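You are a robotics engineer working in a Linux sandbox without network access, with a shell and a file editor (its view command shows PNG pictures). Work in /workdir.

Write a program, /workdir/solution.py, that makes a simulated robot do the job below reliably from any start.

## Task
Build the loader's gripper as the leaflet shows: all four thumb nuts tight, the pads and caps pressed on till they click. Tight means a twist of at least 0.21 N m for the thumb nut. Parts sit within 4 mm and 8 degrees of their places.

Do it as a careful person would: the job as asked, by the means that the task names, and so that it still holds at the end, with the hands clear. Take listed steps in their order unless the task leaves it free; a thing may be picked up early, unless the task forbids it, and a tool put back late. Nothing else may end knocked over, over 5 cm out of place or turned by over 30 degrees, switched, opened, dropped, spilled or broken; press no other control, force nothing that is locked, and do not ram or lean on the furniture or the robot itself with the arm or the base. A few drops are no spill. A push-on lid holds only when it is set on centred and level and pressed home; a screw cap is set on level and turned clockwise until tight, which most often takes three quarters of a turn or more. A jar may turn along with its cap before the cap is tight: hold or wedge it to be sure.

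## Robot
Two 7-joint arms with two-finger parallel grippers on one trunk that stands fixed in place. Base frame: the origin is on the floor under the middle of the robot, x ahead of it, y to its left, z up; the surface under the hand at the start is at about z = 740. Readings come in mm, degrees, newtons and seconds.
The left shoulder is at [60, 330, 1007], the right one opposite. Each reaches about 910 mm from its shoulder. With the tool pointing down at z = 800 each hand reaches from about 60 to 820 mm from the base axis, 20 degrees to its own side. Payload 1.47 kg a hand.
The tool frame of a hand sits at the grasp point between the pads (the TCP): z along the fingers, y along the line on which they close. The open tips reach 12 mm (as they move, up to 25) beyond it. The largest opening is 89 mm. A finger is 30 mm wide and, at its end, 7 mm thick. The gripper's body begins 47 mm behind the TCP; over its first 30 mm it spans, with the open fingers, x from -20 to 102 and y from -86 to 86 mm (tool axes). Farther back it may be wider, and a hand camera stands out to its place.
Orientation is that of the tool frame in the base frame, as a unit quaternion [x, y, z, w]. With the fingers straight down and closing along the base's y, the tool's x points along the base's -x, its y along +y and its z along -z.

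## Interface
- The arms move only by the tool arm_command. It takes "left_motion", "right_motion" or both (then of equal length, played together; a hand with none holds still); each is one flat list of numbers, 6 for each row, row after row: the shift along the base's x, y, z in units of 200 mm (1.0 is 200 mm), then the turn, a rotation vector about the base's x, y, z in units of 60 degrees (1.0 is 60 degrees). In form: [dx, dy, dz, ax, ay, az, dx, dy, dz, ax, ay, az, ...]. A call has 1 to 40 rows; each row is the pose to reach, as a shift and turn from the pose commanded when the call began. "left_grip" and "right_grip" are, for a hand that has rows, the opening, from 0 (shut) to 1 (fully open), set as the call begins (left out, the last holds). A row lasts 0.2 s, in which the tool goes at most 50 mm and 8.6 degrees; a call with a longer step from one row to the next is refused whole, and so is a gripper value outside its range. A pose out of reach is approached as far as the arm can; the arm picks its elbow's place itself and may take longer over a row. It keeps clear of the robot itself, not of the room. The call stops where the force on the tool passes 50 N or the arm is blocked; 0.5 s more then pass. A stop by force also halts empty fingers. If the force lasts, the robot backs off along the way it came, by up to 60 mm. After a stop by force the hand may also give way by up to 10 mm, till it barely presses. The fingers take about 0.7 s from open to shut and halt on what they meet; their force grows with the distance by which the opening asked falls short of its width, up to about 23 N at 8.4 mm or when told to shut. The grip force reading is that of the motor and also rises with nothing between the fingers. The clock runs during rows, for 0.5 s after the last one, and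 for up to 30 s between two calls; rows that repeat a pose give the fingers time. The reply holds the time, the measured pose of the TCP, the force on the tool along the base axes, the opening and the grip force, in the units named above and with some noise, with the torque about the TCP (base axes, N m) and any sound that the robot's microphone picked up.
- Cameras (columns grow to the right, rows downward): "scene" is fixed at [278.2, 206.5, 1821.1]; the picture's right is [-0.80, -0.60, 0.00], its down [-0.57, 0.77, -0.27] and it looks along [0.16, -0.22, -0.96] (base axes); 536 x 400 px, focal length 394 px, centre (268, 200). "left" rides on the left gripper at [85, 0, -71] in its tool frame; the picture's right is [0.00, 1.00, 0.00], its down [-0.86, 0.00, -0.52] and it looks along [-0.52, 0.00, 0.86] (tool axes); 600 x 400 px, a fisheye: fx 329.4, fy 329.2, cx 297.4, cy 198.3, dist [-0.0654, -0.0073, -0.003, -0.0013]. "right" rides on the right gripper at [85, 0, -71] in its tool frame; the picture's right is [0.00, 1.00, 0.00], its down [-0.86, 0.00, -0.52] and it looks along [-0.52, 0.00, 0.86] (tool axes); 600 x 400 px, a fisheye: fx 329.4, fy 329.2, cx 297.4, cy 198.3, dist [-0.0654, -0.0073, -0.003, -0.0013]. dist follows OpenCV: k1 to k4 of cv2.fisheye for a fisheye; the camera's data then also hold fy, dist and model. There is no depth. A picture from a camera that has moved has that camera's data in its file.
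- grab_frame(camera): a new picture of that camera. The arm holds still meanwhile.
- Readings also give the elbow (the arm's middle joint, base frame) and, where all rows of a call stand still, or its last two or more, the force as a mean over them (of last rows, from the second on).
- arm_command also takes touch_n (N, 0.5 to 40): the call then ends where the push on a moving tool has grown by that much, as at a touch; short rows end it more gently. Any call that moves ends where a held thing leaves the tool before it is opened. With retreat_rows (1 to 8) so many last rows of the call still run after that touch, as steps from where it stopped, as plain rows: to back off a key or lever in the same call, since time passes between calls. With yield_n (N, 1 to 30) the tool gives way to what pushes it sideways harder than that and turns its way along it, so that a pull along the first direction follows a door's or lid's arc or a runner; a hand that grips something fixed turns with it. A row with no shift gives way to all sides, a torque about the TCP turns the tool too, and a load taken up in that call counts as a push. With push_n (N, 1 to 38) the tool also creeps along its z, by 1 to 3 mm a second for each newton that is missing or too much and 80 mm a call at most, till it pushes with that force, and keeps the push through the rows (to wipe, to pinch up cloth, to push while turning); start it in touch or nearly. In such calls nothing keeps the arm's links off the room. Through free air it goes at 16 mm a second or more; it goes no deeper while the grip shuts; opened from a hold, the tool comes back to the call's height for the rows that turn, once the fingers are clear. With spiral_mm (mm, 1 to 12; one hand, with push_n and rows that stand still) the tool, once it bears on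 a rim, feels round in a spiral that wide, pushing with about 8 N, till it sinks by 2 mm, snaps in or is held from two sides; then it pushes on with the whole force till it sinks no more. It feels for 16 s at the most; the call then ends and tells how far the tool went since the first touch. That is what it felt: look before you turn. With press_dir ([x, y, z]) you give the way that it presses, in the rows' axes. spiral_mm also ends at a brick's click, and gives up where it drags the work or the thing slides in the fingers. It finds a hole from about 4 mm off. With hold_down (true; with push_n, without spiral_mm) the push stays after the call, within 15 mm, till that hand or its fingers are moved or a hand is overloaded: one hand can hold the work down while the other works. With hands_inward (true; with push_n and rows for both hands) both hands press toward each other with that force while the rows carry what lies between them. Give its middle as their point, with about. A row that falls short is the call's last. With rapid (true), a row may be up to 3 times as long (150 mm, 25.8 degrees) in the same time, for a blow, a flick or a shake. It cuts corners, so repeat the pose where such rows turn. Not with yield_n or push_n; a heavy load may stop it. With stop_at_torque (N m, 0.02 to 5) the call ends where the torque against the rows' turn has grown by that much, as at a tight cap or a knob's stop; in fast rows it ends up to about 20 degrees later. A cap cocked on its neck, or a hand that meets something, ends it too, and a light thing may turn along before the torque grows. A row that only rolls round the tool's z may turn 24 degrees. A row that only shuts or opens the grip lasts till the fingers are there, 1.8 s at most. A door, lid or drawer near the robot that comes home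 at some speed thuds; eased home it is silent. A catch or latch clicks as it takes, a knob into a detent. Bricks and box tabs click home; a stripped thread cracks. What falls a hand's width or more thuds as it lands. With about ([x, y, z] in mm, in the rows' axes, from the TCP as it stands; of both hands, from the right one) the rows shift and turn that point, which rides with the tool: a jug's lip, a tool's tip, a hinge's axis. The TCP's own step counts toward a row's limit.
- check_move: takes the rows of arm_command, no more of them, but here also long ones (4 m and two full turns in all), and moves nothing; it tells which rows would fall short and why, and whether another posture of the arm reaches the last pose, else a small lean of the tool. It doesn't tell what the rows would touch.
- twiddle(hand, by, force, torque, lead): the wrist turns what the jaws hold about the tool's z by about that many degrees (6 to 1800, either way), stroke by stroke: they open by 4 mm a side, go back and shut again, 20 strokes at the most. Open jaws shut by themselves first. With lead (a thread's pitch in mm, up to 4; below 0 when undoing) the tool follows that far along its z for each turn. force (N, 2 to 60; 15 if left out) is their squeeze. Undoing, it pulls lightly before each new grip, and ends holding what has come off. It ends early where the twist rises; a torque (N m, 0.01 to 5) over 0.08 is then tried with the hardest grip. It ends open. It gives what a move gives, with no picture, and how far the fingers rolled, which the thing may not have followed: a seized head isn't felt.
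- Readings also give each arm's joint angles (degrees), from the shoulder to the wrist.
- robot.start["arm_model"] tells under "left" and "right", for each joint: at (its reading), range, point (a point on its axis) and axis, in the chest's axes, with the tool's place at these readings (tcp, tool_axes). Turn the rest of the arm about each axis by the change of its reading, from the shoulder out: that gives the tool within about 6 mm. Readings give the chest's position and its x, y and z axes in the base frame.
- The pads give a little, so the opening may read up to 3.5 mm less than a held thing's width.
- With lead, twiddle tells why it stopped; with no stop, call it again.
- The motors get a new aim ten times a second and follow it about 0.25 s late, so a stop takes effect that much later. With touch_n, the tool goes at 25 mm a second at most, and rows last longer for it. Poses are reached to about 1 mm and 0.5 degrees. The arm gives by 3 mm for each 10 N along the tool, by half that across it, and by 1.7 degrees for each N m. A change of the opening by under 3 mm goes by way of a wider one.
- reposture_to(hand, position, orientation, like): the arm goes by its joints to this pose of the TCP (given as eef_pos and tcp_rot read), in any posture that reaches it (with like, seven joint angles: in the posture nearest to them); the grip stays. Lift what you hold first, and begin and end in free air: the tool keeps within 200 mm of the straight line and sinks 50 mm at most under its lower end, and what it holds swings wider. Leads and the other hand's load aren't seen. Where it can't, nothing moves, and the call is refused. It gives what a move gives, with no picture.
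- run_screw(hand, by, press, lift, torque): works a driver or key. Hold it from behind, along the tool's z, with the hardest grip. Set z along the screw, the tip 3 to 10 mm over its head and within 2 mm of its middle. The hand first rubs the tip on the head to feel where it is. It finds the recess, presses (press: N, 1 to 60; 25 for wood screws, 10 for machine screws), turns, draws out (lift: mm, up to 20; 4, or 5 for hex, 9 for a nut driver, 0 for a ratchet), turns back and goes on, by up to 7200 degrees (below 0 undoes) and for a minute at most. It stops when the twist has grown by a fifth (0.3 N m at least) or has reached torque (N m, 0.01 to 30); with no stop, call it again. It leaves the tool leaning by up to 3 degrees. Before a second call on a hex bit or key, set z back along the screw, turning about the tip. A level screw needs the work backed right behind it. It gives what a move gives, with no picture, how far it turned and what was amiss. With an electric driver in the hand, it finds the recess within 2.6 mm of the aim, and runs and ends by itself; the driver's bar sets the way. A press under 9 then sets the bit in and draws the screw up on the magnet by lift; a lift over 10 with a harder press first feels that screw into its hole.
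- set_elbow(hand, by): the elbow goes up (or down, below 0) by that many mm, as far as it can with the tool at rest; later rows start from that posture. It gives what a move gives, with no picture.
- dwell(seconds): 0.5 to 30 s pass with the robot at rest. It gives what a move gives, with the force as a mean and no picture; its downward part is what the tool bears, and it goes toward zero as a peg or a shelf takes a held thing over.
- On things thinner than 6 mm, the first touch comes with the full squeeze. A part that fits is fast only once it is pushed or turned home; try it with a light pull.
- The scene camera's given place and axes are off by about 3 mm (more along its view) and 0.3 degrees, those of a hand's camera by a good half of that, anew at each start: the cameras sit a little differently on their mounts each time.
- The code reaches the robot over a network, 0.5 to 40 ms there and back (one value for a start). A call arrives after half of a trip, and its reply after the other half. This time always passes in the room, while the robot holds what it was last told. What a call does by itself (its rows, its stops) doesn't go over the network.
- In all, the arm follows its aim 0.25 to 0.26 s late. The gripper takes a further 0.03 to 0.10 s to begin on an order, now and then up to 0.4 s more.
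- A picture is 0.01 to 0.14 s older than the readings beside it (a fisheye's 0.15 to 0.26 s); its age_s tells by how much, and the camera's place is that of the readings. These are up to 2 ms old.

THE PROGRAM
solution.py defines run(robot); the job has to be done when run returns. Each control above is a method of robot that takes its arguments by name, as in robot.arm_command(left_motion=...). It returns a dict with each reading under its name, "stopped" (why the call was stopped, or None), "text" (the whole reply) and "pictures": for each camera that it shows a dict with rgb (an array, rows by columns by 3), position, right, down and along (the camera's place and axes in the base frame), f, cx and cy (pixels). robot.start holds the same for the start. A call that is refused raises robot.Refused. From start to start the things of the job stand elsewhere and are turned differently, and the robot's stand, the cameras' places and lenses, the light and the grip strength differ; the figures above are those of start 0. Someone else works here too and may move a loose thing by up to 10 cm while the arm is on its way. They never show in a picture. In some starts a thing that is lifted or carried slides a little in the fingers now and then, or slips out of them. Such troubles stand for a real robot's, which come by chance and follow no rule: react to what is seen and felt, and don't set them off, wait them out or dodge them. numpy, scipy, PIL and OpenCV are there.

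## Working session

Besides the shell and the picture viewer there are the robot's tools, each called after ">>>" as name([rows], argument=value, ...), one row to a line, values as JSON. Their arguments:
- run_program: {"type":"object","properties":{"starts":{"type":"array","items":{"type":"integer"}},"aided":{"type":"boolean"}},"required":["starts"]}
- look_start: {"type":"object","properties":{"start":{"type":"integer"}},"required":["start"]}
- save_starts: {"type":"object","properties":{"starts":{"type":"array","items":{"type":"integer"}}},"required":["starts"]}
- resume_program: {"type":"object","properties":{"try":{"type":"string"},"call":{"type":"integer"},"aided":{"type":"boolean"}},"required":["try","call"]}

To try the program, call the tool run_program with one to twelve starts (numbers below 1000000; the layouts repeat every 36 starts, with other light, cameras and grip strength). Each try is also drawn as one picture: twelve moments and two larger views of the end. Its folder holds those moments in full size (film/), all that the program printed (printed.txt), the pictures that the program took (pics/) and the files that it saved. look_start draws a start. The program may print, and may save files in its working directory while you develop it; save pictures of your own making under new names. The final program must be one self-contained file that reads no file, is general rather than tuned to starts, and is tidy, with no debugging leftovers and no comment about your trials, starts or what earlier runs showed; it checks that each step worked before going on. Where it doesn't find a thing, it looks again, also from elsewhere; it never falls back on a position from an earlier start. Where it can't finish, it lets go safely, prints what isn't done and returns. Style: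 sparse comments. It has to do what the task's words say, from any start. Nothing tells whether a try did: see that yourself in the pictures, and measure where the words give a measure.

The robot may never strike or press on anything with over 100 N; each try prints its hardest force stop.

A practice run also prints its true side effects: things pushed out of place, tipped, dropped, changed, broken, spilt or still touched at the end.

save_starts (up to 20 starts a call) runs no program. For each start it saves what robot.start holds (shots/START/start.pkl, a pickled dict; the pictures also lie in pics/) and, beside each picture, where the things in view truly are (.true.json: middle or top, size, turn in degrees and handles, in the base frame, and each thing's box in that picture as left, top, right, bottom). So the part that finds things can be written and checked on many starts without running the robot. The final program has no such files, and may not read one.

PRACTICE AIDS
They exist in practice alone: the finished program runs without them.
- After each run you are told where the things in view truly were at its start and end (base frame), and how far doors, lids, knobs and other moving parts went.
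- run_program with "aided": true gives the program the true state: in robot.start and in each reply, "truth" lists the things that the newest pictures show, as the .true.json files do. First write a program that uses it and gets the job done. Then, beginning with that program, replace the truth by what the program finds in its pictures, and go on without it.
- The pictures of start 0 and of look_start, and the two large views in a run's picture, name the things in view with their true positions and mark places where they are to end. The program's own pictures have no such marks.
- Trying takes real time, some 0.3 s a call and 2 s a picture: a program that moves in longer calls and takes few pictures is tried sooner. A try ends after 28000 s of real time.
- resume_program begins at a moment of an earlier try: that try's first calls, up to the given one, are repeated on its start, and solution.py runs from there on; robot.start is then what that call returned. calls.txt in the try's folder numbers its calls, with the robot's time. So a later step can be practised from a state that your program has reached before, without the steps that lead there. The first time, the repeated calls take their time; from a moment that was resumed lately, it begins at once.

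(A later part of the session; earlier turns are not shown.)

```bash
cd /workdir; ls; ls src dev; wc -l src/*; cat src/l_job.py
```

```text
dev
old
pics
runs
shots
solution.py
src
start0
v
dev:
base0.py
build.sh
cam.py
common.py
crop.py
devlog.py
digest.sh
droptest.py
dry.py
e1.py
e2.py
e3.py
edit.py
fitdims.py
fitround.py
fix0.pkl
fn.sh
inject.py
kin.py
list.py
resume.sh
seats.py
sheet.py
sheetdt.py
slides.py
t.py
t2.py
x1.py
x2.py
x3.py
x4.py
x5.py

src:
a_head.py
b_solid.py
c_models.py
d_view.py
e_find.py
f_bench.py
g_stray.py
h_hand.py
i_mover.py
j_grips.py
k_lookout.py
l_job.py
   90 src/a_head.py
  157 src/b_solid.py
   88 src/c_models.py
  176 src/d_view.py
  138 src/e_find.py
  198 src/f_bench.py
  149 src/g_stray.py
  192 src/h_hand.py
  133 src/i_mover.py
  226 src/j_grips.py
  106 src/k_lookout.py
  352 src/l_job.py
 2005 total


# ---------------------------------------------------------------- handling one part

PITCH, TWIST = 1.25, 0.3
# tops: heights of the pins that it goes over; proud: how far above its seat it stops before it is screwed or pressed on
Step = namedtuple("Step", "kind seat tops proud", defaults=[0.0])


class Handler(Lookout):
    def choose(self, parts, seat):
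        """One of these parts, a grip, and None if that takes it to its seat, else the holds that would."""
        finishers, options = self.finishers(parts[0], seat), []
        for part, hand in product(parts, self.hands):
            for grip in self.grips(hand, part):
                cost = min((c for c, h, hold in finishers if h is hand and np.allclose(hold, grip.hold, atol=0.1)), default=np.inf)
                options.append((grip.cost + min(cost, 30) + 0.5 * hand.parked, part, grip, None if cost < 30 else finishers))
        if min((option[0] for option in options), default=np.inf) > 40:
            options += [(grip.cost + 30, part, grip, finishers) for part in parts for grip in [self.rescue(part)] if grip]
        return min(options, key=lambda option: option[0], default=(0, parts[0], None, None))[1:]

    def close_on(self, hand, T, opening, width, slack):
        """Bring the fingers down beside a thing and shut them."""
        hand.unhindered(hand.line(hand.leaned(shifted(T, 42 * upward(T)), 1)))
        if hand.line(hand.leaned(T, 1), step=5, touch_n=4)["stopped"]:
            hand.by(45 * upward(T))
            raise Trouble("the fingers met something on their way down")
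        hand.grip(0)
        if not max(width - 4 - slack, 3) < hand.opening() < width + 0.5 + slack:
            hand.grip(opening)
            hand.by(45 * upward(T))
            raise Trouble("the fingers missed")

    def pick(self, part, grip):
        hand, bench = grip.hand, self.bench
        G = inverse(part.T) @ grip.tool
        plain = np.allclose(G @ grip.hold, np.eye(4), atol=0.1) and tilt_of(part.T) < 1
        self.failed.append(grip.tool)
        self.spread(hand, grip.opening)
        self.travel(hand, shifted(grip.tool, 58 * upward(grip.tool)))
        before = part.T  #DEV
        view = hand.look()
        shown = bench.study(view, part.centre(), 190, 1.2)
        show(view, [part.thing()] + bench.things(part), 'pre')  #DEV
        note('pre', part.kind, part.T[:3, 3], part.T[:3, 3] - before[:3, 3], heading(part.T[:, 0]))  #DEV
        if part not in shown and (part.seen_from > 200 or bench.in_sight(view, part) > 0.7):
            bench.lose(part)
            bench.misleading.append(part.centre())
            raise Trouble(f"the {part.kind} isn't where it was")
        if bench.turned_over(view, part):
            part.T = flipped(part.solids, part.T)
            raise Trouble(f"the {part.kind} stands on its head")
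        T = part.T @ G
        if self.cost(hand, T, grip.opening, bench.things(part), 1.0) == np.inf:
            raise Trouble(f"the {part.kind} needs another grip")
        self.close_on(hand, T, grip.opening, grip.width, 1 if plain else 10)
        hand.load, hand.hold, hand.width, part.doubt = part, grip.hold, hand.opening(), 0 if plain else 12
        self.failed.pop()
        bench.lose(part)
        if plain:
            view = hand.look()
            part.T, support, _ = fit([view], part.solids, part.T, part.play(1.5, 2), bench.things())
            hand.hold = inverse(view.tool) @ part.T
            show(view, [part.thing()], 'grip')  #DEV
            note('hold', hand.hold[:3, 3], grip.hold[:3, 3], turn_vector(hand.hold[:3, :3] @ G[:3, :3]), support)  #DEV

    def foot(self, hand):
        return (hand.tool() @ hand.hold)[2, 3]

    def holding_at(self, hand, S):
        """The tool pose that has the load at S, or leaning about its foot if the arm's reach demands it."""
        return hand.leaned(S @ inverse(hand.hold), 2, S[:3, 3])

    def sink(self, hand, S, marks, by, touch):
        """Lower the load toward S, and `by` beyond, till it bears; slowly near the marked heights."""
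        z, way = (hand.aim @ hand.hold)[2, 3], []
        while z > S[2, 3] - by + 0.01:
            z -= min(z - S[2, 3] + by, np.clip(min(abs(z - mark) for mark in marks) - 2.5, 1, 3))
            way.append(self.holding_at(hand, raised(S, z - S[2, 3])))
        for done in range(0, len(way), 40):
            if hand.rows([offset(hand.aim, T) for T in way[done:done + 40]], touch_n=touch)["stopped"]:
                return

    def check_slide(self, hand):
        """See whether the load has slid down between the fingers, and allow for it."""
        part, view = hand.load, hand.look()
        T = view.tool @ hand.hold
        hit = max((fit([view], part.solids, raised(T, -h), (0.15, 0.15, 1.5, 0, 0, 0), self.bench.built()) for h in (0, 2.5, 5, 7.5)), key=merit)
        note('slide', hit.T[:3, 3] - T[:3, 3], hit.support)  #DEV
        show(view, [(part.solids, hit.T)] + self.bench.built(), 'hand')  #DEV
        if hit.support > 0.45 and T[2, 3] - hit.T[2, 3] > 0.8:
            hand.hold = inverse(view.tool) @ raised(T, hit.T[2, 3] - T[2, 3])

    def over_pin(self, hand, step, S):
        """Hold a pad over its pin, and give its seat by a close picture: the lever swings away from a search by feel."""
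        hand.line(self.holding_at(hand, raised(S, 16)), step=4)
        view = hand.look()
        view.covers.append((hand.load.solids, view.tool @ hand.hold))
        self.bench.refit_lever([view], min(self.bench.levers(), key=lambda p: apart(apply(p.T, [PAD_X, 0, 0]), S[:3, 3])), 2)
        note('over_pin', step.seat()[:3, 3] - S[:3, 3])  #DEV
        return pose(step.seat()[:3, 3], S[:3, :3])

    def insert(self, hand, step, S):
        """Slide the held part down its pins."""
        tops, z = [TABLE + top for top in step.tops], S[2, 3] + step.proud
        hand.snapped, last = False, np.inf
        for aside in np.vstack([np.zeros((2, 2)), circle(0, 0, 1, 5)]):
            if step.kind == "jaw pad" and self.foot(hand) > z + 1.2:
                S = shifted(self.over_pin(hand, step, S), np.r_[aside, 0])
            self.sink(hand, S, tops + [z], 6 - step.proud, 8)
            note('SEAT', step.kind, self.foot(hand) - S[2, 3])  #DEV
            if self.foot(hand) > z + 1.2 and last == np.inf:
                self.check_slide(hand)
            now = self.foot(hand)
            if now < z + 1.2:
                hand.load.T = S
                return
            if now > last - 1 and step.kind != "jaw pad":
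                hand.rows(np.zeros((3, 6)), push_n=12, spiral_mm=3)
                S = shifted(S, ((hand.tool() @ hand.hold)[:3, 3] - S[:3, 3]) * [1, 1, 0] * (self.foot(hand) < now - 1))
            last = now
        raise Trouble(f"the {step.kind} doesn't go onto its pins")

    def let_go(self, hand, spare=4):
        part, hand.load = hand.load, None
        if hand.opening() < hand.width + spare:
            hand.grip(hand.width + 2 * spare)
        hand.line(hand.leaned(shifted(hand.aim, 40 * upward(hand.aim))), step=15)
        return part

    def set_down(self, hand, finishers=()):
        part, S = hand.load, self.clearing(hand, finishers)
        note('clearing', S[:3, 3], tilt_of(S), 'tool', 180 - tilt_of(S @ inverse(hand.hold)))  #DEV
        self.travel(hand, raised(S, 15 + part.doubt) @ inverse(hand.hold))
        self.sink(hand, S, [S[2, 3]], 5 + part.doubt, 2.5)
        note('SET', self.foot(hand) - S[2, 3])  #DEV
        self.let_go(hand, 6)
        part.T, part.seen_from = flat(*S[:2, 3], TABLE, heading(S[:, 0])), np.inf
        self.bench.last_seen = apply(S, middle(part.solids))
        if not part.doubt:
            self.bench.loose.append(part)

    def push_clear(self, part):
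        """Slide a part that can't be gripped to a better place."""
        hand, T, shift, end = self.shove(part)
        self.spread(hand, 0)
        self.travel(hand, raised(T, 50))
        before = part.T
        self.bench.study(hand.look(), part.centre(), 190, 1.2)
        if part not in self.bench.loose or not same_place(part.kind, before, part.T, 3):
            return
        self.failed.append(T)
        if not hand.line(T, step=5, touch_n=4)["stopped"]:
            hand.by(shift, step=5, touch_n=10)
            hand.by(-4 * unit(shift))
            part.T = end
        self.bench.lose(part)
        hand.line(hand.leaned(raised(hand.aim, 50)))

    def tighten(self, hand, step):
        part, hand.load = hand.load, None
        for _ in range(6):
            reply = hand.call("twiddle", None, hand=hand.name, by=1000, lead=PITCH, torque=TWIST)
            if reply["stopped"]:
                break
        hand.load = part
        if "twist" not in (reply["stopped"] or ""):
            self.bench.lose(self.let_go(hand))
            raise Trouble("the thumb nut didn't come tight")

    def press(self, hand, step):
        S = hand.load.T
        for force in (12, 18, 25, 32):
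            if not hand.snapped:
                hand.by(-UP * (self.foot(hand) - S[2, 3] + 0.3 * force - 1), step=0.7, touch_n=force)
                note('PRESS', self.foot(hand) - S[2, 3], hand.snapped)  #DEV
        hand.line(self.holding_at(hand, S), step=1)
        if not hand.snapped:
            if not hand.by(7 * UP, step=1, touch_n=4)["stopped"]:
                raise Trouble(f"the {step.kind} didn't click")
            hand.line(self.holding_at(hand, S), step=1)


# ---------------------------------------------------------------- the job

LEVER_YAW = 4.95


class Job(Handler):
    def steps(self):
        def at(x, y, z, yaw=0.0):
            return lambda: self.bench.base @ flat(x, y, z, yaw)

        def on(kind, side, x, y, z):
            post = apply(self.bench.base, [0, side * POST_Y, 0])
            return lambda: min((p.T for p in self.bench.fitted if p.kind == kind), key=lambda T: apart(T[:3, 3], post)) @ flat(x, y, z)

        def link(side):
            a, b = on("air cylinder", side, 67, side * 13, 22)()[:3, 3], on("finger lever", side, -32, 0, 12)()[:3, 3]
            note('pins', apart(a, b))  #DEV
            return flat(*(a + b) / 2, heading(b - a))

        return [
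            Step("slide rail", at(DOWEL_X, 0, PLATE, 90), [DOWEL_TOP]),
            Step("air cylinder", at(STUD_X, 0, PLATE), [STUD_TOP]),
            *(Step("thumb nut", at(STUD_X, s * STUD_Y, 44), [STUD_TOP], 7.8) for s in SIDES),
            *(Step("flanged bush", at(0, s * POST_Y, PLATE), [POST_TOP]) for s in SIDES),
            *(Step("finger lever", at(0, s * POST_Y, 42, -s * LEVER_YAW), [POST_TOP, 54]) for s in SIDES),
            *(Step("toggle link", lambda s=s: link(s), [71.4, 69.5]) for s in SIDES),
            *(Step("spacer sleeve", at(0, s * POST_Y, 54), [POST_TOP]) for s in SIDES),
            Step("cover plate", at(-14, 0, 72), [POST_TOP]),
            *(Step("thumb nut", at(0, s * POST_Y, 82), [POST_TOP], 8.8) for s in SIDES),
            *(Step("port cap", on("air cylinder", s, s * 22, 0, 32), [73.2], 5) for s in SIDES),
            *(Step("jaw pad", on("finger lever", s, PAD_X, 0, 12), [65.5], 5) for s in SIDES),
        ]

    def askew(self, lever):
        """The swing that would bring the lever's tip to its place."""
        T = inverse(self.bench.base) @ lever.T
        side = np.sign(T[1, 3])
        return -side * LEVER_YAW - heading(T[:, 0]) + np.degrees((side * POST_Y - T[1, 3]) / PAD_X)

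    def straighten(self, limit):
        """Swing the levers back to their places, if they are more than `limit` degrees off."""
        for lever in 2 * self.bench.levers():
            angle = self.askew(lever)
            if abs(angle) < limit:
                continue
            note('straighten', angle)  #DEV
            things, options = self.bench.built(lever), []
            things = [(solids, T) for solids, T in things if solids is not SHAPES["jaw pad"]] + [p.thing() for p in self.bench.loose]
            for hand, x, yaw in product(self.hands, (110, 95, 60, 40), (0, 180)):
                T = lever.T @ gripping(x, 0, yaw, 0, 3, 22)
                cost, opening = self.opened(hand, T, 23, things)
                cost += self.cost(hand, moved(T, [0, 0, 0, 0, 0, angle], lever.T[:3, 3]), 30, things) + 2 * hand.parked - x / 20
                options.append((cost, hand, T, opening))
            cost, hand, T, opening = min(options, key=lambda option: option[0])
            if cost == np.inf:
                continue
            self.spread(hand, opening)
            self.travel(hand, raised(T, 50))
            self.close_on(hand, T, opening, 22, 3)
            turns = np.linspace(0, angle, int(abs(angle)) + 3)[1:][:40]
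            hand.rows([offset(hand.aim, moved(T, [0, 0, 0, 0, 0, a], lever.T[:3, 3])) for a in turns], touch_n=8)
            hand.grip(30)
            hand.by(45 * UP, step=15)
            lever.T = lever.T @ flat(0, 0, 0, angle)
            self.tour(hand)

    def attempt(self, step, trusting):
        """One go at a step; False if the part isn't seen in its seat after it."""
        bench, seat = self.bench, step.seat()
        parts = [p for p in bench.loose if p.kind == step.kind]
        if not parts:
            raise Missing(f"no {step.kind} is to be found")
        on_pin = [p for p in parts if any(same_place(p.kind, p.T, raised(seat, h), 2) for h in np.linspace(0, step.proud, 4))]
        if on_pin and not step.proud:
            part, hand, trusting = on_pin[0], self.busy(), True
            bench.lose(part)
        else:
            for part in on_pin:
                part.T = raised(seat, part.T[2, 3] - seat[2, 3])
            in_the_way = [p for p in parts if p.clearance(bench.built()) < 3]
            part, grip, finishers = self.choose(on_pin or in_the_way or parts, seat)
            if grip is None:
                self.push_clear(part)
                return False
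            hand = grip.hand
            note('choose', part.kind, part.T[:3, 3], hand.name, finishers is None, grip.cost, grip.opening, 'tilt', 180 - tilt_of(grip.tool))  #DEV
            self.pick(part, grip)
            if finishers is not None:
                self.set_down(hand, finishers)
                return False
            if not on_pin:
                seat = self.seating(hand, part, hand.hold, seat)[1]
                self.travel(hand, self.holding_at(hand, raised(seat, TABLE + step.tops[0] + 14 - seat[2, 3])))
            self.insert(hand, step, seat)
            if step.proud:
                (self.tighten if step.kind == "thumb nut" else self.press)(hand, step)
            self.let_go(hand)
        bench.fitted.append(part)
        views = self.tour(hand)
        show(views[1], [part.thing()] + bench.built(part), 'done')  #DEV
        if not bench.seated(views, part) and not trusting:
            bench.lose(part)
            raise Unseen(f"the {part.kind} isn't seen in its seat")
        bench.pictures = views
        return True

    def mount(self, step):
        self.failed, trouble, trusting = [], None, False
        for _ in range(14):
            try:
                for hand in self.hands:
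                    if hand.load:
                        self.set_down(hand)
                self.hunt(step.kind)
                if step.kind in ("toggle link", "jaw pad"):
                    if trouble:
                        self.tour(self.busy())
                    self.straighten(1.5)
                if self.attempt(step, trusting):
                    return
            except Trouble as error:
                if isinstance(error, Missing) and isinstance(trouble, Missing):
                    raise
                trouble, trusting = error, trusting or isinstance(error, Unseen)
                note('TROUBLE', trouble)  #DEV
                if isinstance(error, Dropped):
                    hand = self.busy()
                    self.bench.last_seen = hand.aim[:3, 3]
                    hand.line(hand.leaned(raised(hand.aim, 50)))
        raise Trouble(f"the {step.kind} can't be fitted: {trouble}")

    def withdraw(self):
        for hand in sorted(self.hands, key=lambda h: h.parked):
            try:
                if hand.load:
                    self.set_down(hand)
                if not hand.parked:
                    self.park(hand)
            except Trouble as trouble:
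                print(f"The {hand.name} hand stays where it is: {trouble}.")

    def build(self):
        steps = self.steps()
        try:
            for step in steps[len(self.bench.fitted):]:
                checkpoint(self, step.kind)  #DEV
                self.mount(step)
            checkpoint(self, 'end')  #DEV
            self.straighten(0.9)
        except Trouble as trouble:
            print(f"Stopped: {trouble}.")
        left = [step.kind for step in steps[len(self.bench.fitted):]]
        if left:
            print("Not fitted:", ", ".join(left))
        elif any(abs(self.askew(lever)) > 1.5 for lever in self.bench.levers()):
            print("All parts are fitted, but a finger lever stands askew.")
        else:
            print("The gripper is built.")
        self.withdraw()


def run(robot):
    job = Job(robot)
    try:
        job.survey()
    except Trouble as trouble:
        print(f"Nothing is fitted: {trouble}.")
    else:
        job.build()
```

```bash
cd /workdir; cat src/a_head.py src/b_solid.py src/c_models.py src/d_view.py
```

```text
import time
from collections import namedtuple
from contextlib import suppress
from functools import lru_cache
from itertools import product

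import cv2
import numpy as np
from scipy.ndimage import gaussian_filter
from scipy.spatial.transform import Rotation

TABLE = 740.0
UP = np.array([0.0, 0.0, 1.0])
DOWN = np.diag([-1.0, 1.0, -1.0])


# ---------------------------------------------------------------- poses

def turn(vector):
    return cv2.Rodrigues(np.radians(np.asarray(vector, float)))[0]


def turn_vector(R):
    return Rotation.from_matrix(R).as_rotvec(degrees=True)


def pose(p, R=np.eye(3)):
    T = np.eye(4)
    T[:3, :3], T[:3, 3] = R, p
    return T


def flat(x, y, z=0.0, yaw=0.0):
    return pose([x, y, z], turn([0, 0, yaw]))


def aimed(x, y, z, yaw, pitch=0.0):
    """A tool pose; at yaw 0 the camera is toward -x, and pitch lifts the camera's side."""
    return pose([x, y, z], turn([0, 0, yaw]) @ DOWN @ turn([0, pitch, 0]))


def inverse(T):
    return pose(-T[:3, :3].T @ T[:3, 3], T[:3, :3].T)


def apply(T, X):
    return np.asarray(X, float) @ T[:3, :3].T + T[:3, 3]


def shifted(T, by):
    return pose(T[:3, 3] + by, T[:3, :3])


def raised(T, by):
    return shifted(T, UP * by)


def offset(A, B):
    """The shift and turn, in the base's axes, that take pose A to pose B."""
    return np.r_[B[:3, 3] - A[:3, 3], turn_vector(B[:3, :3] @ A[:3, :3].T)]


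def angle_between(A, B):
    return float(np.degrees(np.arccos(np.clip((np.sum(A[:3, :3] * B[:3, :3]) - 1) / 2, -1, 1))))


def unit(v):
    return v / (np.linalg.norm(v, axis=-1, keepdims=True) + 1e-12)


def turning(a, b):
    """The shortest turn that takes direction a to direction b."""
    axis = np.cross(a, b)
    return unit(axis) * np.degrees(np.arctan2(np.linalg.norm(axis), a @ b))


def heading(v):
    return float(np.degrees(np.arctan2(v[1], v[0])))


def wrap(angle, period=360.0):
    return (angle + period / 2) % period - period / 2


def tilt_of(T):
    return float(np.degrees(np.arccos(np.clip(T[2, 2], -1, 1))))


def apart(a, b):
    return float(np.hypot(a[0] - b[0], a[1] - b[1]))


# ---------------------------------------------------------------- shapes

def circle(x, y, r, n):
    a = np.arange(n) * 2 * np.pi / n
    return np.c_[x + r * np.cos(a), y + r * np.sin(a)]


class Solid:
    """A convex prism along z of its own frame, with the edges that a camera can see of it."""

    def __init__(self, outline, z0, z1, holes=(), round_as=None, frame=np.eye(4), socket=0.0):
        self.outline, self.z0, self.z1 = np.array(outline, float), z0, z1
        self.round_as, self.frame = round_as, frame
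        side = np.roll(self.outline, -1, axis=0) - self.outline
        self.sides = unit(np.c_[side[:, 1], -side[:, 0]])
        self.normals = np.vstack([np.c_[self.sides, np.zeros(len(side))], UP, -UP])
        self.offsets = np.r_[(self.sides * self.outline).sum(1), z1, -z0]
        corners = [np.c_[self.outline, np.full(len(side), z)] for z in (z0, z1)]
        self.corners = apply(frame, np.vstack(corners))
        rims = [self.ring(*h) for h in holes]
        if round_as:
            rim = self.ring(*round_as)
        else:
            rim = np.vstack([self.line(a, d) for a, d in zip(self.outline, side)])
        loops = [(r, z) for r in rims + [rim] for z in (z0, z1)] + ([(self.ring(0, 0, socket), z0)] if socket else [])
        self.points = np.vstack([np.c_[r[:, :2], np.full(len(r), z)] for r, z in loops])
        self.tangents = np.vstack([np.c_[r[:, 2:], np.zeros(len(r))] for r, z in loops])

    @staticmethod
    def ring(x, y, r):
        c = circle(0, 0, 1, int(12 + 2.01 * r))
        return np.c_[c * r + [x, y], -c[:, 1], c[:, 0]]

    @staticmethod
    def line(a, d):
        length = np.linalg.norm(d)
        n = int(1.37 + length / (2.5 + length / 80))
        return np.c_[a + np.outer((np.arange(n) + 0.5) / n, d), np.tile(d / length, (n, 1))]

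    def edges(self, eye):
        eye = apply(inverse(self.frame), eye)
        if self.round_as:
            x, y, r = self.round_as
            half = np.arccos(min(1.0, r / max(apart(eye, (x, y)), 1e-6)))
            a = np.arctan2(eye[1] - y, eye[0] - x) + np.array([half, -half])
            grazing = np.c_[x + r * np.cos(a), y + r * np.sin(a)]
        else:
            front = ((eye[:2] - self.outline) * self.sides).sum(1) > 0
            grazing = self.outline[front != np.roll(front, 1)]
        n = int(1.37 + (self.z1 - self.z0) / 2.5)
        z = self.z0 + (np.arange(n) + 0.5) / n * (self.z1 - self.z0)
        walls = np.c_[np.repeat(grazing, n, axis=0), np.tile(z, len(grazing))]
        tangents = np.vstack([self.tangents, np.tile(UP, (len(walls), 1))])
        return apply(self.frame, np.vstack([self.points, walls])), tangents @ self.frame[:3, :3].T

    def crossing(self, A, B, grow=0.0):
        """How far along the way from A to B the solid begins (0 to 1); inf where the way misses it."""
        back = inverse(self.frame)
        A, B = apply(back, A), apply(back, B)
        rate = (B - A) @ self.normals.T + 1e-9
        t = (self.offsets + grow - A @ self.normals.T) / rate
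        enter = np.maximum(np.where(rate < 0, t, 0).max(-1), 0)
        return np.where(enter < np.minimum(np.where(rate > 0, t, 1).min(-1), 1), enter, np.inf)

    def distance(self, X):
        return (apply(inverse(self.frame), X) @ self.normals.T - self.offsets).max(-1)


def rod(x, y, r, z0, z1, bore=0.0, **more):
    return Solid(circle(x, y, r, 16), z0, z1, [(x, y, bore)] if bore else [], (x, y, r), **more)


def block(x0, x1, y0, y1, z0, z1, cut=0.0, **more):
    if cut:
        outline = [(x0 + cut, y0), (x1 - cut, y0), (x1, y0 + cut), (x1, y1 - cut),
                   (x1 - cut, y1), (x0 + cut, y1), (x0, y1 - cut), (x0, y0 + cut)]
    else:
        outline = [(x0, y0), (x1, y0), (x1, y1), (x0, y1)]
    return Solid(outline, z0, z1, **more)


def along_x(z):
    return pose([0, 0, z], turn([0, 90, 0]))


def corners_of(solids):
    return np.vstack([s.corners for s in solids])


def middle(solids):
    corners = corners_of(solids)
    return (corners.min(0) + corners.max(0)) / 2


def skin(solids, spacing=5.0):
    """Points along all edges and over the end faces of these solids."""
    points = []
    for solid in solids:
        n = len(solid.outline)
        for ring in (solid.corners[:n], solid.corners[n:]):
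            lines = list(zip(ring, np.roll(ring, 1, axis=0)))
            if n == 4:
                lines += [(ring[0] + f * (ring[3] - ring[0]), ring[1] + f * (ring[2] - ring[1])) for f in (0.25, 0.5, 0.75)]
            points += [np.linspace(a, b, int(np.linalg.norm(b - a) / spacing) + 1, endpoint=False) for a, b in lines]
        points += [np.linspace(a, b, int(np.linalg.norm(b - a) / spacing / 2) + 2)[1:-1]
                   for a, b in zip(solid.corners[:n], solid.corners[n:])]
    return np.vstack(points)


def distances(X, things, enough=25.0):
    """Each point's distance from these things, as far as it is under `enough`."""
    low, high, out = X.min(0) - enough, X.max(0) + enough, np.full(len(X), float(enough))
    for solids, T in things:
        for solid in solids:
            corners = apply(T, solid.corners)
            a, b = corners.min(0), corners.max(0)
            if (a < high).all() and (b > low).all():
                near = np.flatnonzero(((X > a - enough) & (X < b + enough)).all(1))
                out[near] = np.minimum(out[near], solid.distance(apply(inverse(T), X[near])))
    return out


def gap(X, things, enough=25.0):
    return float(distances(X, things, enough).min())


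class Relief:
    """How high things stand over each point of the table, with a margin all round."""

    LOW, STEP, SKY = np.array([0.0, -810.0]), 3.0, 2000.0

    def __init__(self, things, margin=12.0):
        heights = np.full((360, 540), TABLE, np.float32)
        self.heights = heights
        for solids, T in things:
            for solid in solids:
                corners = apply(T, solid.corners)
                (a, b), (c, d) = self.cells(corners.min(0) - 3), self.cells(corners.max(0) + 3) + 1
                xy = np.dstack(np.mgrid[a:c, b:d]) * self.STEP + self.LOW
                ends = (apply(inverse(T), np.dstack([xy, np.full(xy.shape[:2], z)])) for z in (self.SKY, TABLE))
                share = np.minimum(solid.crossing(*ends, 1.0), 1)
                heights[a:c, b:d] = np.maximum(heights[a:c, b:d], self.SKY - share * (self.SKY - TABLE))
        self.heights = cv2.dilate(heights, disc(margin / self.STEP)) + margin

    def cells(self, X):
        return np.clip(np.rint((X[..., :2] - self.LOW) / self.STEP).astype(int), 0, np.array(self.heights.shape) - 1)

    def lift(self, X, least):
        """How far these points have to rise to clear everything and be `least` over the table."""
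        return float((np.maximum(self.heights[tuple(self.cells(X).T)], TABLE + least) - X[:, 2]).max())


def disc(radius):
    size = 2 * int(round(radius)) + 1
    return cv2.getStructuringElement(cv2.MORPH_ELLIPSE, (size, size))


# ---------------------------------------------------------------- the kit (mm, each in its own frame, foot at z = 0)

SIDES = (1, -1)
PLATE = 32.0
STUD_X, STUD_Y, STUD_TOP = -135.0, 40.0, 54.0
POST_Y, POST_TOP = 36.0, 93.0
DOWEL_X, DOWEL_Y, DOWEL_TOP = 74.0, 12.0, 39.0
LINK, PAD_X = 44.4, 150.0

FIXTURE = [
    block(-195, 185, -70, 70, 0, 7),
    block(-179, 87, -55, 55, 22, PLATE),
    block(140, 162, -39.5, 39.5, 7, 40.5),
    rod(0, 0, 33, -192, -180, frame=along_x(43)),
    *(rod(0, s * POST_Y, 4, PLATE, POST_TOP) for s in SIDES),
    *(rod(STUD_X, s * STUD_Y, 4, PLATE, STUD_TOP) for s in SIDES),
    *(rod(DOWEL_X, s * DOWEL_Y, 2.8, PLATE, DOWEL_TOP) for s in SIDES),
    *(rod(x, s * 60.5, 5, 7, 11) for x in (-185.5, 175.5) for s in SIDES),
]

# each part's first solid is the body that the fingers take
SHAPES = {
    "slide rail": [block(-45, 45, -9, 9, 0, 10, 3, holes=[(s * DOWEL_Y, 0, 3.6) for s in SIDES])],
    "air cylinder": [
        block(-33.7, 33.7, -17.6, 17.6, 0, 31.8),
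        block(-13, 13, -52, 52, 0, 12, 5, holes=[(0, s * STUD_Y, 4.6) for s in SIDES]),
        rod(0, 0, 5, 34, 58, frame=along_x(16)),
        block(58, 75.6, -21.8, 21.8, 6, 22.3),
        *(rod(s * 22, 0, 3.9, 32, 41.2) for s in SIDES),
        *(rod(67, s * 13, 4, 22, 37.5) for s in SIDES),
    ],
    "thumb nut": [rod(0, 0, 14, 22.8, 35.4), rod(0, 0, 7.5, 0, 22.8, socket=4.3)],
    "flanged bush": [rod(0, 0, 10.55, 0, 10.1), rod(0, 0, 6.8, 10.1, 22, 4.6)],
    "finger lever": [
        Solid([(-43, -6), (-37, -12), (20, -12), (156.5, -8.8), (162, -3.3), (162, 3.3), (156.5, 8.8),
               (20, 12), (-37, 12), (-43, 6)], 0, 12, [(0, 0, 7.6)]),
        rod(-32, 0, 4, 12, 29.4),
        rod(PAD_X, 0, 4, 12, 23.5),
    ],
    "toggle link": [block(-31.1, 31.1, -9, 9, 0, 12, 5, holes=[(s * LINK / 2, 0, 4.6) for s in SIDES])],
    "spacer sleeve": [rod(0, 0, 9.45, 0, 18, 4.9)],
    "cover plate": [block(-28, 28, -52, 52, 0, 10, 8, holes=[(14, s * POST_Y, 4.6) for s in SIDES])],
    "port cap": [rod(0, 0, 7.85, 0, 16.7, socket=4.3), rod(0, 0, 6.5, 16.7, 25.1)],
    "jaw pad": [rod(0, 0, 11.45, 0, 22, socket=4.3)],
}

# period: the turn that maps it onto itself (0: round); reversible: either face may be up;
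# steady: the tilt from which it still settles upright; width: between the jaws;
# tips: the fingers' height above its foot; grips: (x, y, yaw)
Kind = namedtuple("Kind", "count period reversible steady width tips grips")
ROUND = [(0, 0, yaw) for yaw in range(0, 360, 15)]
KIT = {
    "cover plate": Kind(1, 360, True, 60, 56, 1.8, [(0, y, yaw) for y in (0, -20, 20) for yaw in (90, 270)]),
    "jaw pad": Kind(2, 0, False, 30, 24, 5, ROUND),
    "port cap": Kind(2, 0, False, 20, 16, 4, ROUND),
    "toggle link": Kind(2, 180, True, 35, 18, 1.8, [(x, 0, yaw) for x in (0, -10, 10) for yaw in (0, 180)]),
    "spacer sleeve": Kind(2, 0, True, 30, 20, 3, ROUND),
    "flanged bush": Kind(2, 0, False, 35, 22, 1.8, ROUND),
    "finger lever": Kind(2, 360, False, 50, 23.5, 1.8, [(x, 0, yaw) for x in (45, 30, 65, 85) for yaw in (0, 180)]),
    "air cylinder": Kind(1, 360, False, 40, 36, 14, [(x, 0, yaw) for x in (10, -5) for yaw in (0, 180)]),
    "slide rail": Kind(1, 180, True, 50, 18, 1.8, [(x, 0, yaw) for x in (0, -20, 20) for yaw in (0, 180)]),
    "thumb nut": Kind(4, 0, False, 8, 28, 23, ROUND),
}

LEAFLET = [Solid([(0, 0), (200, 0), (152, 253)], -215, 215, frame=pose([0, 0, 0], turn([90, 0, 0])))]
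WALLS = [block(-900, -560, -900, 900, -100, 900), block(572, 900, -900, 900, -100, 900)]
TABLE_TOP = block(-565, 545, -260, 460, -900, 900)


def tip_reach(opening):
    return float(np.sqrt(55.0 ** 2 - ((opening - 18) / 2) ** 2)) - 29.7


def hand_solids(opening):
    tip, half = tip_reach(opening), opening / 2
    knuckle = 54 + 0.38 * opening
    solids = [block(-22, 33, -53, 53, -77, -47), block(-40, 40, -52, 52, -200, -77), block(-58, -40, -20, 20, -120, -79),
              block(-15, 15, -knuckle, knuckle, -75, tip - 62)]
    for depth0, depth1, wide, thick in ((0, 16, 15, 7.5), (16, 37, 15, 13), (37, 50, 17, 24), (50, 75, 19, 37)):
        for y0, y1 in ((half, half + thick), (-half - thick, -half)):
            solids.append(block(-wide, wide, y0, y1, tip - depth1, tip - depth0))
    return solids


CAMERA_BODY = block(20, 104, -22, 22, -130, -56)
CAMERA = pose([85, 0, -71.2], turn([0, 0, 90]) @ turn([-31.14, 0, 0]))


# ---------------------------------------------------------------- cameras and edge fitting

class View:
    """One picture; `fix` corrects the camera's given place and axes (3 mm, 3 degrees)."""

    def __init__(self, picture, fix, covers=()):
        self.rgb = np.asarray(picture["rgb"])
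        u, _, vt = np.linalg.svd(np.array([picture["right"], picture["down"], picture["along"]], float).T)
        self.given = pose(picture["position"], u @ vt)
        self.focal = np.array([picture["f"], picture.get("fy", picture["f"])], float)
        self.centre = np.array([picture["cx"], picture["cy"]], float)
        self.dist = np.asarray(picture.get("dist", ()), float).ravel()
        self.fisheye = picture.get("model") == "fisheye"
        self.covers = list(covers)
        self.tone = cv2.GaussianBlur(np.sqrt(self.rgb.astype(np.float32) + 8), (0, 0), 0.7)
        self.correct(fix)

    def correct(self, fix):
        self.frame = self.given @ pose(fix[:3], turn(fix[3:]))
        self.eye = self.frame[:3, 3]

    def stretch(self, angle):
        a, k = angle * angle, self.dist
        return 1 + a * (k[0] + a * (k[1] + a * (k[2] + a * k[3])))

    def project(self, X):
        c = (np.asarray(X, float) - self.eye) @ self.frame[:3, :3]
        r = np.hypot(c[..., 0], c[..., 1]) + 1e-9
        if self.fisheye:
            angle = np.minimum(np.arctan2(r, c[..., 2]), 1.3)
            scale = angle * self.stretch(angle) / r
        else:
            scale = 1 / np.maximum(c[..., 2], 1.0)
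        return self.centre + self.focal * c[..., :2] * scale[..., None]

    def ray(self, uv):
        m = (np.asarray(uv, float) - self.centre) / self.focal
        r = np.linalg.norm(m, axis=-1, keepdims=True) + 1e-9
        if not self.fisheye:
            return unit(np.concatenate([m, np.ones_like(r)], -1)) @ self.frame[:3, :3].T
        angle = r
        for _ in range(8):
            angle = r / self.stretch(angle)
        return np.concatenate([m / r * np.sin(angle), np.cos(angle)], -1) @ self.frame[:3, :3].T

    def on_plane(self, uv, z):
        ray = self.ray(uv)
        return self.eye + ray * ((z - self.eye[2]) / np.minimum(ray[..., 2], -1e-3))[..., None]

    def inside(self, uv, margin=4):
        h, w = self.rgb.shape[:2]
        ok = (uv > margin).all(-1) & (uv < np.array([w, h]) - 1 - margin).all(-1)
        if self.fisheye:
            ok &= np.linalg.norm(uv - self.centre, axis=-1) < 0.93 * self.focal[0]
        return ok

    def sample(self, image, uv):
        uv = uv.astype(np.float32)
        return cv2.remap(image, uv[..., 0], uv[..., 1], cv2.INTER_LINEAR, borderMode=cv2.BORDER_REPLICATE)

    def hidden(self, X, things, grow):
        out = np.zeros(len(X), bool)
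        for solids, T in things:
            back = inverse(T)
            local, eye = apply(back, X), apply(back, self.eye)
            for solid in solids:
                out |= solid.crossing(local, eye, grow) < 1
        return out

    def trace(self, things):
        """For each pixel: the point that it shows, and on which of the things (-1: on the table's plane)."""
        h, w = self.rgb.shape[:2]
        ends = self.on_plane(np.dstack(np.meshgrid(np.arange(w), np.arange(h))), TABLE)
        share, which = np.ones((h, w)), np.full((h, w), -1)
        for i, (solids, T) in enumerate(things):
            for solid in solids:
                uv = self.project(apply(T, solid.points @ solid.frame[:3, :3].T + solid.frame[:3, 3]))
                a, b = (np.clip(c, 0, [w, h]).astype(int) for c in (uv.min(0) - 25, uv.max(0) + 25))
                box = np.s_[a[1]:b[1], a[0]:b[0]]
                t = solid.crossing(apply(inverse(T), self.eye), apply(inverse(T), ends[box]))
                which[box][t < share[box]] = i
                share[box] = np.minimum(share[box], t)
        return self.eye + share[..., None] * (ends - self.eye), which

    def edges(self, solids, T, others=()):
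        """Points and tangents, in the thing's frame, of its edges that this picture shows."""
        eye = apply(inverse(T), self.eye)
        points, tangents = (np.vstack(a) for a in zip(*(s.edges(eye) for s in solids)))
        X = apply(T, points)
        ok = self.inside(self.project(X)) & ~self.hidden(X, [(solids, T)], -0.3)
        ok[ok] = ~(self.hidden(X[ok], others, -0.3) | self.hidden(X[ok], self.covers, 1.0))
        return points[ok], tangents[ok]

    def across(self, X, tangents):
        uv = self.project(X)
        t = unit(self.project(X + 0.1 * tangents) - uv)
        return uv, t, np.stack([-t[..., 1], t[..., 0]], -1)

    def search(self, X, tangents, reach):
        """The nearest clear step in the picture across each edge point, and how clear it is."""
        uv, t, n = self.across(X, tangents)
        s = np.arange(-reach - 1.5, reach + 1.51, 0.5)
        line = uv[:, None] + s[None, :, None] * n[:, None]
        profile = sum(self.sample(self.tone, line + k * t[:, None]) for k in (-1.2, 0, 1.2)) / 3
        step = np.linalg.norm(profile[:, 3:] - profile[:, :-3], axis=2) / 1.5
        s = (s[3:] + s[:-3]) / 2
        peak = (step[:, 1:-1] >= step[:, :-2]) & (step[:, 1:-1] >= step[:, 2:])
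        merit = peak * np.sqrt(step[:, 1:-1]) * np.exp(-0.5 * (s[1:-1] / (0.7 * reach)) ** 2)
        i, rows = merit.argmax(1) + 1, np.arange(len(uv))
        a, b, c = step[rows, i - 1], step[rows, i], step[rows, i + 1]
        offset = s[i] + 0.25 * np.clip((c - a) / np.maximum(2 * b - a - c, 1e-6), -2, 2)
        return uv + offset[:, None] * n, n, np.clip((b - 0.08) / 0.35, 0, 1) * (merit.max(1) > 0)


def solve(residuals, weights, x, prior, scale, start=None):
    """Robust Gauss-Newton; `prior` is each parameter's spread about `start`."""
    start = np.zeros(len(x)) if start is None else start
    r = residuals(x)
    J = np.stack([(residuals(x + 1e-3 * e) - r) / 1e-3 for e in np.eye(len(x))], 1)
    step = np.zeros(len(x))
    for _ in range(5):
        w = weights / (1 + ((r + J @ step) / scale) ** 2) ** 1.5
        H = J.T @ (J * w[:, None]) + np.diag(prior ** -2.0)
        step = -np.linalg.solve(H, J.T @ (w * r) + (x - start) / prior ** 2)
    return x + step, r + J @ step, H


def moved(T, x, pivot):
    """T shifted by x[:3] and turned by x[3:] about a point, all in the base frame."""
    R = turn(x[3:6])
    return pose(pivot + R @ (T[:3, 3] - pivot) + x[:3], R @ T[:3, :3])


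Fit = namedtuple("Fit", "T support count")


def fit(views, solids, T, spread, others=(), reaches=(5, 3, 2, 1.5), axes=np.eye(3), pivot=None):
    """The pose that lays the thing's edges on the pictures, the share of them that is found, and their number.

    `spread` tells how far it may lie from T: three shifts along `axes` and three turns about them.
    """
    pivot = apply(T, middle(solids)) if pivot is None else pivot
    spread = np.array(spread, float)
    free = spread > 0
    basis = np.kron(np.eye(2), axes)[:, free]
    x = np.zeros(free.sum())
    for reach in reaches:
        now, seen = moved(T, basis @ x, pivot), []
        for view in views:
            P, t = view.edges(solids, now, others)
            if len(P) > 3:
                seen.append((view, P, *view.search(apply(now, P), t @ now[:3, :3].T, reach)))
        if not seen:
            return Fit(T, 0.0, 0)

        def residuals(y):
            M = moved(T, basis @ y, pivot)
            return np.concatenate([((v.project(apply(M, P)) - q) * n).sum(1) for v, P, q, n, _ in seen])

        weights = np.concatenate([s[-1] for s in seen])
        x, r, _ = solve(residuals, weights, x, spread[free], reach / 3)
    return Fit(moved(T, basis @ x, pivot), float(np.sum(np.sqrt(weights) * (np.abs(r) < 0.9)) / max(len(r), 20)), len(r))


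def merit(hit):
    """Edges found count for a pose and edges missed against it."""
    return (hit.support - 0.45) * hit.count


def best_fit(views, solids, starts, *settings, **more):
    return max((fit(views, solids, T, *settings, **more) for T in starts), key=lambda hit: hit.support)


ON_TABLE = (20, 20, 0, 0, 0, 20)
```

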